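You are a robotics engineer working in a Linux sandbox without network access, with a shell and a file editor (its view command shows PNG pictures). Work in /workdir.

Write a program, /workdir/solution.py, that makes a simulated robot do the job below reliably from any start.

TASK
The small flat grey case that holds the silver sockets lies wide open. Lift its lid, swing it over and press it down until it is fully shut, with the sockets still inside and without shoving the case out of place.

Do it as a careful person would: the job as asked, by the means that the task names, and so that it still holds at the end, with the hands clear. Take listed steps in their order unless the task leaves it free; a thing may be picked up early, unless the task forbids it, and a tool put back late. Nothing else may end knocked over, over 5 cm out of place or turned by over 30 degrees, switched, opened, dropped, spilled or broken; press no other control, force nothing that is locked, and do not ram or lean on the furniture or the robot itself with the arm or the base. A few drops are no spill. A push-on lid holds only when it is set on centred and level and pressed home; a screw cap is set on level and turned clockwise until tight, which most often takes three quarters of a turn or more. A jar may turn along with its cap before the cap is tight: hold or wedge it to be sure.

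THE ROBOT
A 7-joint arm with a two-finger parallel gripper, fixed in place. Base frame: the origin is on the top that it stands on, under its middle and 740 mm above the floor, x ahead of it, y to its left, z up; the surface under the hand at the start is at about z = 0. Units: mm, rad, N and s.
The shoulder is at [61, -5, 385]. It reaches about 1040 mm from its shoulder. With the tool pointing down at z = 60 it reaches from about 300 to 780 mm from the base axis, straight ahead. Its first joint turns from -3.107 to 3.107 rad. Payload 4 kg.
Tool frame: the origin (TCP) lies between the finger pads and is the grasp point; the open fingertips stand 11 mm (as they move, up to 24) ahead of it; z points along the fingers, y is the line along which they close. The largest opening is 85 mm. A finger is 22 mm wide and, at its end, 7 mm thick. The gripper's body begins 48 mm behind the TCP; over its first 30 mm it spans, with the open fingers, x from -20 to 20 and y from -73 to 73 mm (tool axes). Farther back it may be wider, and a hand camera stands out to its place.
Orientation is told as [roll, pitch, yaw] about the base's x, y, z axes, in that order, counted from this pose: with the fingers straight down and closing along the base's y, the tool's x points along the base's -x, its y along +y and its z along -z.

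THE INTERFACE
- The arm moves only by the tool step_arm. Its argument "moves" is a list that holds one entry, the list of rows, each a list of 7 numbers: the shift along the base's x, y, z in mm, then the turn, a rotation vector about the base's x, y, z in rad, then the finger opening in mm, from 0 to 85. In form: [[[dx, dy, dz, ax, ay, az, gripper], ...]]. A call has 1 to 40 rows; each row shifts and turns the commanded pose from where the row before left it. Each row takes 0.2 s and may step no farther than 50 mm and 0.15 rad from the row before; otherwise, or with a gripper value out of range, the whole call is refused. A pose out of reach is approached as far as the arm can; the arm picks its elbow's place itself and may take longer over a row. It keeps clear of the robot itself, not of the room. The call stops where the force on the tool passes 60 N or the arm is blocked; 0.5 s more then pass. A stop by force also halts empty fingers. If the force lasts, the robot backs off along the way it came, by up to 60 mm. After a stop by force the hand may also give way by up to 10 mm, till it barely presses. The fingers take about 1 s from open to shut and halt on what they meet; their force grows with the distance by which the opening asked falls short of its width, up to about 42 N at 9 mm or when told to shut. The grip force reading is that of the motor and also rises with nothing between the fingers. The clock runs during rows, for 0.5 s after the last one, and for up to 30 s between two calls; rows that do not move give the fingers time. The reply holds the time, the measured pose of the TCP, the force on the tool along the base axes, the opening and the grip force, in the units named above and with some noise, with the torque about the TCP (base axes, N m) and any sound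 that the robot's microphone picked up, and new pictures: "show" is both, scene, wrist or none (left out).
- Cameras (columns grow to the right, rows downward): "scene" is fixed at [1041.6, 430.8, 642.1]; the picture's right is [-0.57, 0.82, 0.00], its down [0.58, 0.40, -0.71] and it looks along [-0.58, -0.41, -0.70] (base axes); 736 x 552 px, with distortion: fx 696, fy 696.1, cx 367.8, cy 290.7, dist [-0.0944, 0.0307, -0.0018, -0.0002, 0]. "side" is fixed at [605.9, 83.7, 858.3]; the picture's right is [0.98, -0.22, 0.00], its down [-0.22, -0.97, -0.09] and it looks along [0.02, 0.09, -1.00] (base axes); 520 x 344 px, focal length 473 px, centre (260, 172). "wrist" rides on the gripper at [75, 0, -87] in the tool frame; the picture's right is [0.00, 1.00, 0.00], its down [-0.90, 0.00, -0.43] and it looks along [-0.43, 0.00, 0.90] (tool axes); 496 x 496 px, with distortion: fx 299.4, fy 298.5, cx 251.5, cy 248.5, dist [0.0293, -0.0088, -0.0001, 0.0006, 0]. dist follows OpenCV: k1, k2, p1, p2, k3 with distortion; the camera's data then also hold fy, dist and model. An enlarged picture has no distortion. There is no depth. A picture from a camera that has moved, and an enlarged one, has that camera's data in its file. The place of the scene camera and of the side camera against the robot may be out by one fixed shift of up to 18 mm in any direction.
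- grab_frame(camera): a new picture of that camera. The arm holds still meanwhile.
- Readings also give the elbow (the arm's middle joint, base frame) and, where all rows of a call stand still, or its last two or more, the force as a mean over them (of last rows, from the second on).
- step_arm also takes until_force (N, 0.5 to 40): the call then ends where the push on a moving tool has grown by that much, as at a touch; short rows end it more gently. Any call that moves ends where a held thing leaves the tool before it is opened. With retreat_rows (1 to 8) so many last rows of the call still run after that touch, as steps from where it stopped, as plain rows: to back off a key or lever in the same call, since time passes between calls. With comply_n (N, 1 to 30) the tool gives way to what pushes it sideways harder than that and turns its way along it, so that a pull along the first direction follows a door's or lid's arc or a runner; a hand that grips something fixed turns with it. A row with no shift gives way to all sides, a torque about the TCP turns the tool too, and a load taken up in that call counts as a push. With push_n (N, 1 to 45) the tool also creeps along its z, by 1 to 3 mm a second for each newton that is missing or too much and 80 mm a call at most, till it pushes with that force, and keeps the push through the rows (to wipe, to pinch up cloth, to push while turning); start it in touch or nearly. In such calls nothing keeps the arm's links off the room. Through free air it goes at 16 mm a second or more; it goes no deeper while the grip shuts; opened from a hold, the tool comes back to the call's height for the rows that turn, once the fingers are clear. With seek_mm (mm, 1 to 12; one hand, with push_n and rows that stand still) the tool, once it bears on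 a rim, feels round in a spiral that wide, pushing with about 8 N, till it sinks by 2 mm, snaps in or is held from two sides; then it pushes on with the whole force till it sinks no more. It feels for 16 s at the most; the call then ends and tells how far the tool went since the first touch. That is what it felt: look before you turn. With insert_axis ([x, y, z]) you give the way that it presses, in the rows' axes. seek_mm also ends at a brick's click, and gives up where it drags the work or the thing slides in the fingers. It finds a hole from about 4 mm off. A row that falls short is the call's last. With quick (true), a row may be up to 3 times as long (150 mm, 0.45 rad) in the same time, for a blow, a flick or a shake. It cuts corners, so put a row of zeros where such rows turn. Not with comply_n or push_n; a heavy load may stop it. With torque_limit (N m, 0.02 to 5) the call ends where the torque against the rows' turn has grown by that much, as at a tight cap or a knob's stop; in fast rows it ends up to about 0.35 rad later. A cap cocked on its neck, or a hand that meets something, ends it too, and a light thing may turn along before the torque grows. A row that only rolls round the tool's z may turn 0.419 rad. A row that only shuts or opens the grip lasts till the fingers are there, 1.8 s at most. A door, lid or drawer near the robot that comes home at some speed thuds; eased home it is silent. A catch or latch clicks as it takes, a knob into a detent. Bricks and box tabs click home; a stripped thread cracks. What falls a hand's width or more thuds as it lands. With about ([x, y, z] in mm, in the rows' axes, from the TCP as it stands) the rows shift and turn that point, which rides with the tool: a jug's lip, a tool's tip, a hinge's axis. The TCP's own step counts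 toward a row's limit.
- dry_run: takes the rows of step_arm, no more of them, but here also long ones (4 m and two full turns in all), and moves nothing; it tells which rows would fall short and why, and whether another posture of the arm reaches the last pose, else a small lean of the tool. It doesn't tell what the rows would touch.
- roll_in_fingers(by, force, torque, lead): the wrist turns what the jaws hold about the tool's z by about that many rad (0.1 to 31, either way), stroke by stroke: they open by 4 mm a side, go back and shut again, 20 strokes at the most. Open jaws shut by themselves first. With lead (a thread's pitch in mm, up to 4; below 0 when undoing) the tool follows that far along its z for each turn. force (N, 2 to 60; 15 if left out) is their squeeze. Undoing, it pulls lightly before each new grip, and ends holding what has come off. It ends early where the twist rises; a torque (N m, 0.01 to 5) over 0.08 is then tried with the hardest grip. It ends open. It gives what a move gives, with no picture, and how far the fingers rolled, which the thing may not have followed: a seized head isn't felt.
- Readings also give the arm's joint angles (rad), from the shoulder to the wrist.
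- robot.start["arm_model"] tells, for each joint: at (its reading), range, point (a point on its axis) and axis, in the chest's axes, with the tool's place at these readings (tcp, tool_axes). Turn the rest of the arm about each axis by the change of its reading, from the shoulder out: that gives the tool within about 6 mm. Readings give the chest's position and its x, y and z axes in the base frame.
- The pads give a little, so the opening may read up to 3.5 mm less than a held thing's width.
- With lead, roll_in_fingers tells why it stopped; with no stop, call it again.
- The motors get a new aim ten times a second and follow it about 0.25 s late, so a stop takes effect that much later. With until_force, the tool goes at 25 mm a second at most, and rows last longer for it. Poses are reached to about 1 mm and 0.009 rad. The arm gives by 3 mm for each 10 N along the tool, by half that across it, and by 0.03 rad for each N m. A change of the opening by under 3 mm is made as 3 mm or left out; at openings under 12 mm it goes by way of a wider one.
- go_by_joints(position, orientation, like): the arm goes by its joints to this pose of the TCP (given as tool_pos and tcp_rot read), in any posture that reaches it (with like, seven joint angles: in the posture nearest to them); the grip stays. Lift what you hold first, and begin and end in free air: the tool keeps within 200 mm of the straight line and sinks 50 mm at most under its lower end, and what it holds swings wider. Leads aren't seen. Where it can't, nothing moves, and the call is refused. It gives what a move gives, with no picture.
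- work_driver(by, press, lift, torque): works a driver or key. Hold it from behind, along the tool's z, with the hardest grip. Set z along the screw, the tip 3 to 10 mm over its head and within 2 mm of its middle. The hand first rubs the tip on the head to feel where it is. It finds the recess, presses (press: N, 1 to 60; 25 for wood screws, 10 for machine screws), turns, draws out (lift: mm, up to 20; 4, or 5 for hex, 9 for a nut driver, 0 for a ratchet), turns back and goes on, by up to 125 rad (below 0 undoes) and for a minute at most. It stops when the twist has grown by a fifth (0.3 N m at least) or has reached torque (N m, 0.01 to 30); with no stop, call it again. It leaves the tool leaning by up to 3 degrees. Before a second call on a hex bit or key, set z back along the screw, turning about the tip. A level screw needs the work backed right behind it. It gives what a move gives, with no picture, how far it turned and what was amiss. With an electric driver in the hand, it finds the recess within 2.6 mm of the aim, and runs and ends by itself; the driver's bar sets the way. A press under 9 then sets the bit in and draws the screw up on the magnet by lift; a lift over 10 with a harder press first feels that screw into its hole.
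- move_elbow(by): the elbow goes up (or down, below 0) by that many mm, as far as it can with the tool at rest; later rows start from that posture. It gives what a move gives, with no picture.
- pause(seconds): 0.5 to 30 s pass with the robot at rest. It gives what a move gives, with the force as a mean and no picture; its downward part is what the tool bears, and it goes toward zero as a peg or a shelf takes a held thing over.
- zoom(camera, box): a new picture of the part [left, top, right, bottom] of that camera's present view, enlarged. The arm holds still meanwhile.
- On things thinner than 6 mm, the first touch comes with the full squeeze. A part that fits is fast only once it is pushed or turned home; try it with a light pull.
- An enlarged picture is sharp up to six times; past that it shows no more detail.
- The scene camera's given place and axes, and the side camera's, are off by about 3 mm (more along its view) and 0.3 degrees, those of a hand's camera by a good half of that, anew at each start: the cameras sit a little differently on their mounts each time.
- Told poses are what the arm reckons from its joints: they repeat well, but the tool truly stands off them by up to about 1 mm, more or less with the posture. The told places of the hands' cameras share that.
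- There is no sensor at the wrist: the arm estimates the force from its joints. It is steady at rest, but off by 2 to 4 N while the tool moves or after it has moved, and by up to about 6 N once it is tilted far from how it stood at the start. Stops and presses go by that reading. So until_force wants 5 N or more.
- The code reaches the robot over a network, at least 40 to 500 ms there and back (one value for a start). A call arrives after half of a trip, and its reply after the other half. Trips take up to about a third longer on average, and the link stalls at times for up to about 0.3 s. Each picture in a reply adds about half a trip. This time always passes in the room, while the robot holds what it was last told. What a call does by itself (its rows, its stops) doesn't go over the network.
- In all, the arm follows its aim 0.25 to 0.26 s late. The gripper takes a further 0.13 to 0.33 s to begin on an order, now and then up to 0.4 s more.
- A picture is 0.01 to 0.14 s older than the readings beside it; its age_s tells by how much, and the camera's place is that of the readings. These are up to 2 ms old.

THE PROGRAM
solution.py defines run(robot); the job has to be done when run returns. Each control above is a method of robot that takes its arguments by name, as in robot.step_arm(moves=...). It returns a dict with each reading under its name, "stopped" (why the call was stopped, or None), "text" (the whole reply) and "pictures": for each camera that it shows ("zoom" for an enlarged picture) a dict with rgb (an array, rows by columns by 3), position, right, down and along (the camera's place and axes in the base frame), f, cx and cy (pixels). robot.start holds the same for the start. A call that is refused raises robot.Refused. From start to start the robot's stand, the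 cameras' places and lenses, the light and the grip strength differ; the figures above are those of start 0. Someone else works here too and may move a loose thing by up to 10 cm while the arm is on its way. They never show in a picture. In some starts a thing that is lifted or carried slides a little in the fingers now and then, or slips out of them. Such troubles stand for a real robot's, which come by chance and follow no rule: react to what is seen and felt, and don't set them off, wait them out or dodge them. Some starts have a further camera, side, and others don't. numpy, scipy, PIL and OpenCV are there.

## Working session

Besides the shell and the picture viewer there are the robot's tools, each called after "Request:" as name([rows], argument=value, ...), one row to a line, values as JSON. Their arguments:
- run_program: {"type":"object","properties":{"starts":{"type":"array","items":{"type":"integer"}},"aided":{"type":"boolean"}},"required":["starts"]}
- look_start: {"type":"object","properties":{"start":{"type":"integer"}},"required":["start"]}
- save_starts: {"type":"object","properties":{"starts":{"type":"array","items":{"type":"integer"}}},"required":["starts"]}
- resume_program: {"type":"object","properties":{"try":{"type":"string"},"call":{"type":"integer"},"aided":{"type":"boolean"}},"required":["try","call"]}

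Start 0 reads:
time: 0.0
tool_pos: [409.8, 201.3, 279.3]
tcp_rot: [0.0, 0.0, 0.002]
force: [0.0, 0.0, 0.0]
moment: [0.0, 0.0, 0.0]
opening: 85.2
gripper_force: 0.0
joint angles: [0.173, 0.415, -0.471, 1.831, 0.227, 0.948, 2.4]
elbow: [226.1, 22.9, 771.1]
chest position: [0.2, -0.0, 384.9]
chest axes: [[1.0, 0.0, 0.0], [0.0, 1.0, 0.0], [0.0, 0.0, 1.0]]
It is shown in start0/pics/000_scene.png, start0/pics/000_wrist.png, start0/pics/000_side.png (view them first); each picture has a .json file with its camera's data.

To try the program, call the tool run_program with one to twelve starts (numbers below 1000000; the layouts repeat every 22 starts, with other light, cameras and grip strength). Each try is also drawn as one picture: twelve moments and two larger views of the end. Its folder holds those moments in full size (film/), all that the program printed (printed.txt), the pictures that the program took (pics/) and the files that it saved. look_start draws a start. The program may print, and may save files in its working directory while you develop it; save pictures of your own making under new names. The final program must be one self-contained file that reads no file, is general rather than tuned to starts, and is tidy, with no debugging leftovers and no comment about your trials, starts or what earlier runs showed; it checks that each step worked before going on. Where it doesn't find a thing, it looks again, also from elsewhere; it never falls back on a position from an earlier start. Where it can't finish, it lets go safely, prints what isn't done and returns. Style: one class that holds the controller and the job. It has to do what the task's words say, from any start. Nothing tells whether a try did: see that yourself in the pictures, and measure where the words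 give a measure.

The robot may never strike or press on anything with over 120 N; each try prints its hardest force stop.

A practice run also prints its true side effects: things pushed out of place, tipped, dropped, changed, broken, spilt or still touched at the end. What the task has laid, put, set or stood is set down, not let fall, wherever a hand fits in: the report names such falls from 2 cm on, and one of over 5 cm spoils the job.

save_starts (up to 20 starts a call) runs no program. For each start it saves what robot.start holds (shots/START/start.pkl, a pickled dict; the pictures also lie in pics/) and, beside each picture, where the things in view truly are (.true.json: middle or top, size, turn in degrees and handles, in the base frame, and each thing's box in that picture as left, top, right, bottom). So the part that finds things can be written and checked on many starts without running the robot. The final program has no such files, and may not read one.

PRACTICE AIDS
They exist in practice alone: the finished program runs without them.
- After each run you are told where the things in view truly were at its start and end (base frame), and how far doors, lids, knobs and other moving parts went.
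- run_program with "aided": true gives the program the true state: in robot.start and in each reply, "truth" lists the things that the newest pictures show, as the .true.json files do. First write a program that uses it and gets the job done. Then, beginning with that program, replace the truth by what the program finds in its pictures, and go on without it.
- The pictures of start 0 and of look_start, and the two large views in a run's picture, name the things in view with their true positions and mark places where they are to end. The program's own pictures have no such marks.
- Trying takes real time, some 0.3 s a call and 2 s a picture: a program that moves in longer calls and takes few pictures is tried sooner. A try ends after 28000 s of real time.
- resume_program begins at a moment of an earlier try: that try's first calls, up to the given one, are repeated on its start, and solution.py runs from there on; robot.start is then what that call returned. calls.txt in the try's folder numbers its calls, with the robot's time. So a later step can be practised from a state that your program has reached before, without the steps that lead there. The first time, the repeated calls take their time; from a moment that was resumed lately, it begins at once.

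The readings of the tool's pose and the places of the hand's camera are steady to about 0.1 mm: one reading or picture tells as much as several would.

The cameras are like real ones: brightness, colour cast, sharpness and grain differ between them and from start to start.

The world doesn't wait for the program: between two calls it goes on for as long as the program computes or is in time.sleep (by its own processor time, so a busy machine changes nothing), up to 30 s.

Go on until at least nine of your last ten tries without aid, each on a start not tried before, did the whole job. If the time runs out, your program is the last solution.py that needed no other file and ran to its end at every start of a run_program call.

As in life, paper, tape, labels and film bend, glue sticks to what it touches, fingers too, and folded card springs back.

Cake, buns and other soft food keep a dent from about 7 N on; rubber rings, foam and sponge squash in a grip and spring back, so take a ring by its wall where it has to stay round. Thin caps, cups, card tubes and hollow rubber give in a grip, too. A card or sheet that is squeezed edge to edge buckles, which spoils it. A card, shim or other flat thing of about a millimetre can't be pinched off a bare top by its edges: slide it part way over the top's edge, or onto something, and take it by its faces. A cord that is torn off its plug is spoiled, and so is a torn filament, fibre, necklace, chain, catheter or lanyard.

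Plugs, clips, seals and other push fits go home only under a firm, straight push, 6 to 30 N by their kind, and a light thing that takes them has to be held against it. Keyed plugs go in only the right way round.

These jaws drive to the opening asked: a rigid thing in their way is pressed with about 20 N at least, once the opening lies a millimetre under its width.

```bash
cd /workdir; ls -laR . | head -50; cat start0/pics/*.json; nproc; free -g; python3 -c "import cv2, numpy, scipy; print(cv2.__version__, numpy.__version__, scipy.__version__)"
```

```text
.:
total 16
drwxr-xr-x  4 agent agent 4096 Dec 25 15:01 .
drwxr-xr-x 22 root  root  4096 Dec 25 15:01 ..
drwxr-xr-x  2 agent agent 4096 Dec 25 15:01 pics
drwxr-xr-x  3 agent agent 4096 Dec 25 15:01 start0

./pics:
total 8
drwxr-xr-x 2 agent agent 4096 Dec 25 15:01 .
drwxr-xr-x 4 agent agent 4096 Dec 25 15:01 ..

./start0:
total 12
drwxr-xr-x 3 agent agent 4096 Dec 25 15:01 .
drwxr-xr-x 4 agent agent 4096 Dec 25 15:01 ..
drwxr-xr-x 2 agent agent 4096 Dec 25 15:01 pics

./start0/pics:
total 1188
drwxr-xr-x 2 agent agent   4096 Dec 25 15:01 .
drwxr-xr-x 3 agent agent   4096 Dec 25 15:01 ..
-rw-r--r-- 1 agent agent    275 Jan  1  1970 000_scene.json
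-rw-r--r-- 1 agent agent 614725 Jan  1  1970 000_scene.png
-rw-r--r-- 1 agent agent    194 Jan  1  1970 000_side.json
-rw-r--r-- 1 agent agent 247350 Jan  1  1970 000_side.png
-rw-r--r-- 1 agent agent    269 Jan  1  1970 000_wrist.json
-rw-r--r-- 1 agent agent 324431 Jan  1  1970 000_wrist.png
{"position": [1041.6, 430.8, 642.1], "right": [-0.5737, 0.8191, 0.0], "down": [0.5772, 0.4042, -0.7096], "along": [-0.5812, -0.407, -0.7046], "f": 696.0, "cx": 367.8, "cy": 290.7, "fy": 696.1, "dist": [-0.0944, 0.0307, -0.0018, -0.0002, 0], "model": "radial", "age_s": 0.113}{"position": [605.9, 83.7, 858.3], "right": [0.9757, -0.2189, 0.0], "down": [-0.2181, -0.9719, -0.0883], "along": [0.0193, 0.0861, -0.9961], "f": 472.6, "cx": 260.0, "cy": 172.0, "age_s": 0.132}{"position": [334.2, 201.8, 367.0], "right": [-0.0025, 1.0, 0.001], "down": [0.9027, 0.0018, 0.4303], "along": [0.4303, 0.002, -0.9027], "f": 299.4, "cx": 251.5, "cy": 248.5, "fy": 298.5, "dist": [0.0293, -0.0088, -0.0001, 0.0006, 0], "model": "radial", "age_s": 0.111}2
               total        used        free      shared  buff/cache   available
Mem:               3           0           3           0           0           3
Swap:              0           0           0
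4.12.0 2.3.5 1.16.1
```

View /workdir/start0/pics/000_scene.png

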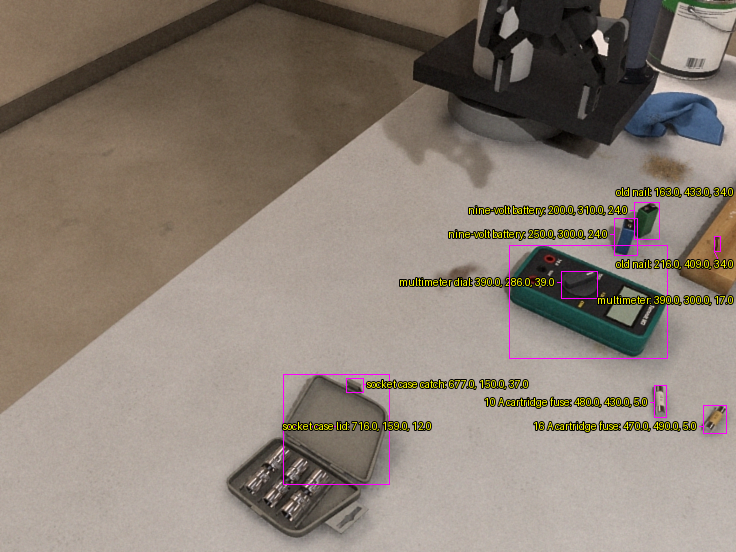

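View /workdir/start0/pics/000_wrist.png

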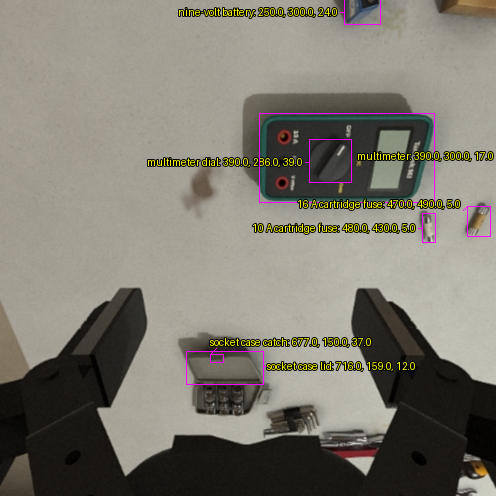

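View /workdir/start0/pics/000_side.png

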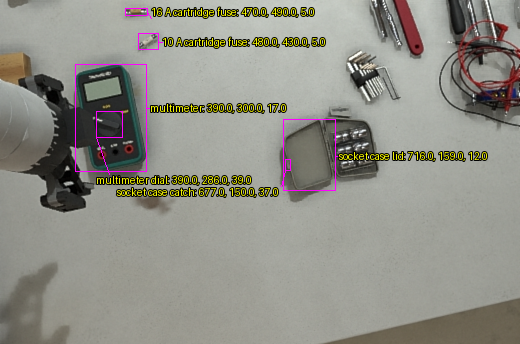

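Request:
save_starts(starts=[0,1,2,3,4,5,6,7,8,9,10,11,12,13,14,15,16,17,18,19])

```text
shots/0: start.pkl, pics/000_scene.true.json, pics/000_wrist.true.json, pics/000_side.true.json
shots/1: start.pkl, pics/000_scene.true.json, pics/000_wrist.true.json, pics/000_side.true.json
shots/2: start.pkl, pics/000_scene.true.json, pics/000_wrist.true.json, pics/000_side.true.json
shots/3: start.pkl, pics/000_scene.true.json, pics/000_wrist.true.json, pics/000_side.true.json
shots/4: start.pkl, pics/000_scene.true.json, pics/000_wrist.true.json, pics/000_side.true.json
shots/5: start.pkl, pics/000_scene.true.json, pics/000_wrist.true.json, pics/000_side.true.json
shots/6: start.pkl, pics/000_scene.true.json, pics/000_wrist.true.json, pics/000_side.true.json
shots/7: start.pkl, pics/000_scene.true.json, pics/000_wrist.true.json, pics/000_side.true.json
shots/8: start.pkl, pics/000_scene.true.json, pics/000_wrist.true.json, pics/000_side.true.json
shots/9: start.pkl, pics/000_scene.true.json, pics/000_wrist.true.json, pics/000_side.true.json
shots/10: start.pkl, pics/000_scene.true.json, pics/000_wrist.true.json, pics/000_side.true.json
shots/11: start.pkl, pics/000_scene.true.json, pics/000_wrist.true.json, pics/000_side.true.json
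shots/12: start.pkl, pics/000_scene.true.json, pics/000_wrist.true.json, pics/000_side.true.json
shots/13: start.pkl, pics/000_scene.true.json, pics/000_wrist.true.json, pics/000_side.true.json
shots/14: start.pkl, pics/000_scene.true.json, pics/000_wrist.true.json, pics/000_side.true.json
shots/15: start.pkl, pics/000_scene.true.json, pics/000_wrist.true.json, pics/000_side.true.json
shots/16: start.pkl, pics/000_scene.true.json, pics/000_wrist.true.json, pics/000_side.true.json
shots/17: start.pkl, pics/000_scene.true.json, pics/000_wrist.true.json, pics/000_side.true.json
shots/18: start.pkl, pics/000_scene.true.json, pics/000_wrist.true.json, pics/000_side.true.json
shots/19: start.pkl, pics/000_scene.true.json, pics/000_wrist.true.json, pics/000_side.true.json
```

Request:
save_starts(starts=[20,21,22,23,24,25,26,27,28,29,30,31,32,33,34,35,36,37,38,39])

```text
shots/20: start.pkl, pics/000_scene.true.json, pics/000_wrist.true.json, pics/000_side.true.json
shots/21: start.pkl, pics/000_scene.true.json, pics/000_wrist.true.json, pics/000_side.true.json
shots/22: start.pkl, pics/000_scene.true.json, pics/000_wrist.true.json, pics/000_side.true.json
shots/23: start.pkl, pics/000_scene.true.json, pics/000_wrist.true.json, pics/000_side.true.json
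shots/24: start.pkl, pics/000_scene.true.json, pics/000_wrist.true.json, pics/000_side.true.json
shots/25: start.pkl, pics/000_scene.true.json, pics/000_wrist.true.json, pics/000_side.true.json
shots/26: start.pkl, pics/000_scene.true.json, pics/000_wrist.true.json, pics/000_side.true.json
shots/27: start.pkl, pics/000_scene.true.json, pics/000_wrist.true.json, pics/000_side.true.json
shots/28: start.pkl, pics/000_scene.true.json, pics/000_wrist.true.json, pics/000_side.true.json
shots/29: start.pkl, pics/000_scene.true.json, pics/000_wrist.true.json, pics/000_side.true.json
shots/30: start.pkl, pics/000_scene.true.json, pics/000_wrist.true.json, pics/000_side.true.json
shots/31: start.pkl, pics/000_scene.true.json, pics/000_wrist.true.json, pics/000_side.true.json
shots/32: start.pkl, pics/000_scene.true.json, pics/000_wrist.true.json, pics/000_side.true.json
shots/33: start.pkl, pics/000_scene.true.json, pics/000_wrist.true.json, pics/000_side.true.json
shots/34: start.pkl, pics/000_scene.true.json, pics/000_wrist.true.json, pics/000_side.true.json
shots/35: start.pkl, pics/000_scene.true.json, pics/000_wrist.true.json, pics/000_side.true.json
shots/36: start.pkl, pics/000_scene.true.json, pics/000_wrist.true.json, pics/000_side.true.json
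shots/37: start.pkl, pics/000_scene.true.json, pics/000_wrist.true.json, pics/000_side.true.json
shots/38: start.pkl, pics/000_scene.true.json, pics/000_wrist.true.json, pics/000_side.true.json
shots/39: start.pkl, pics/000_scene.true.json, pics/000_wrist.true.json, pics/000_side.true.json
```

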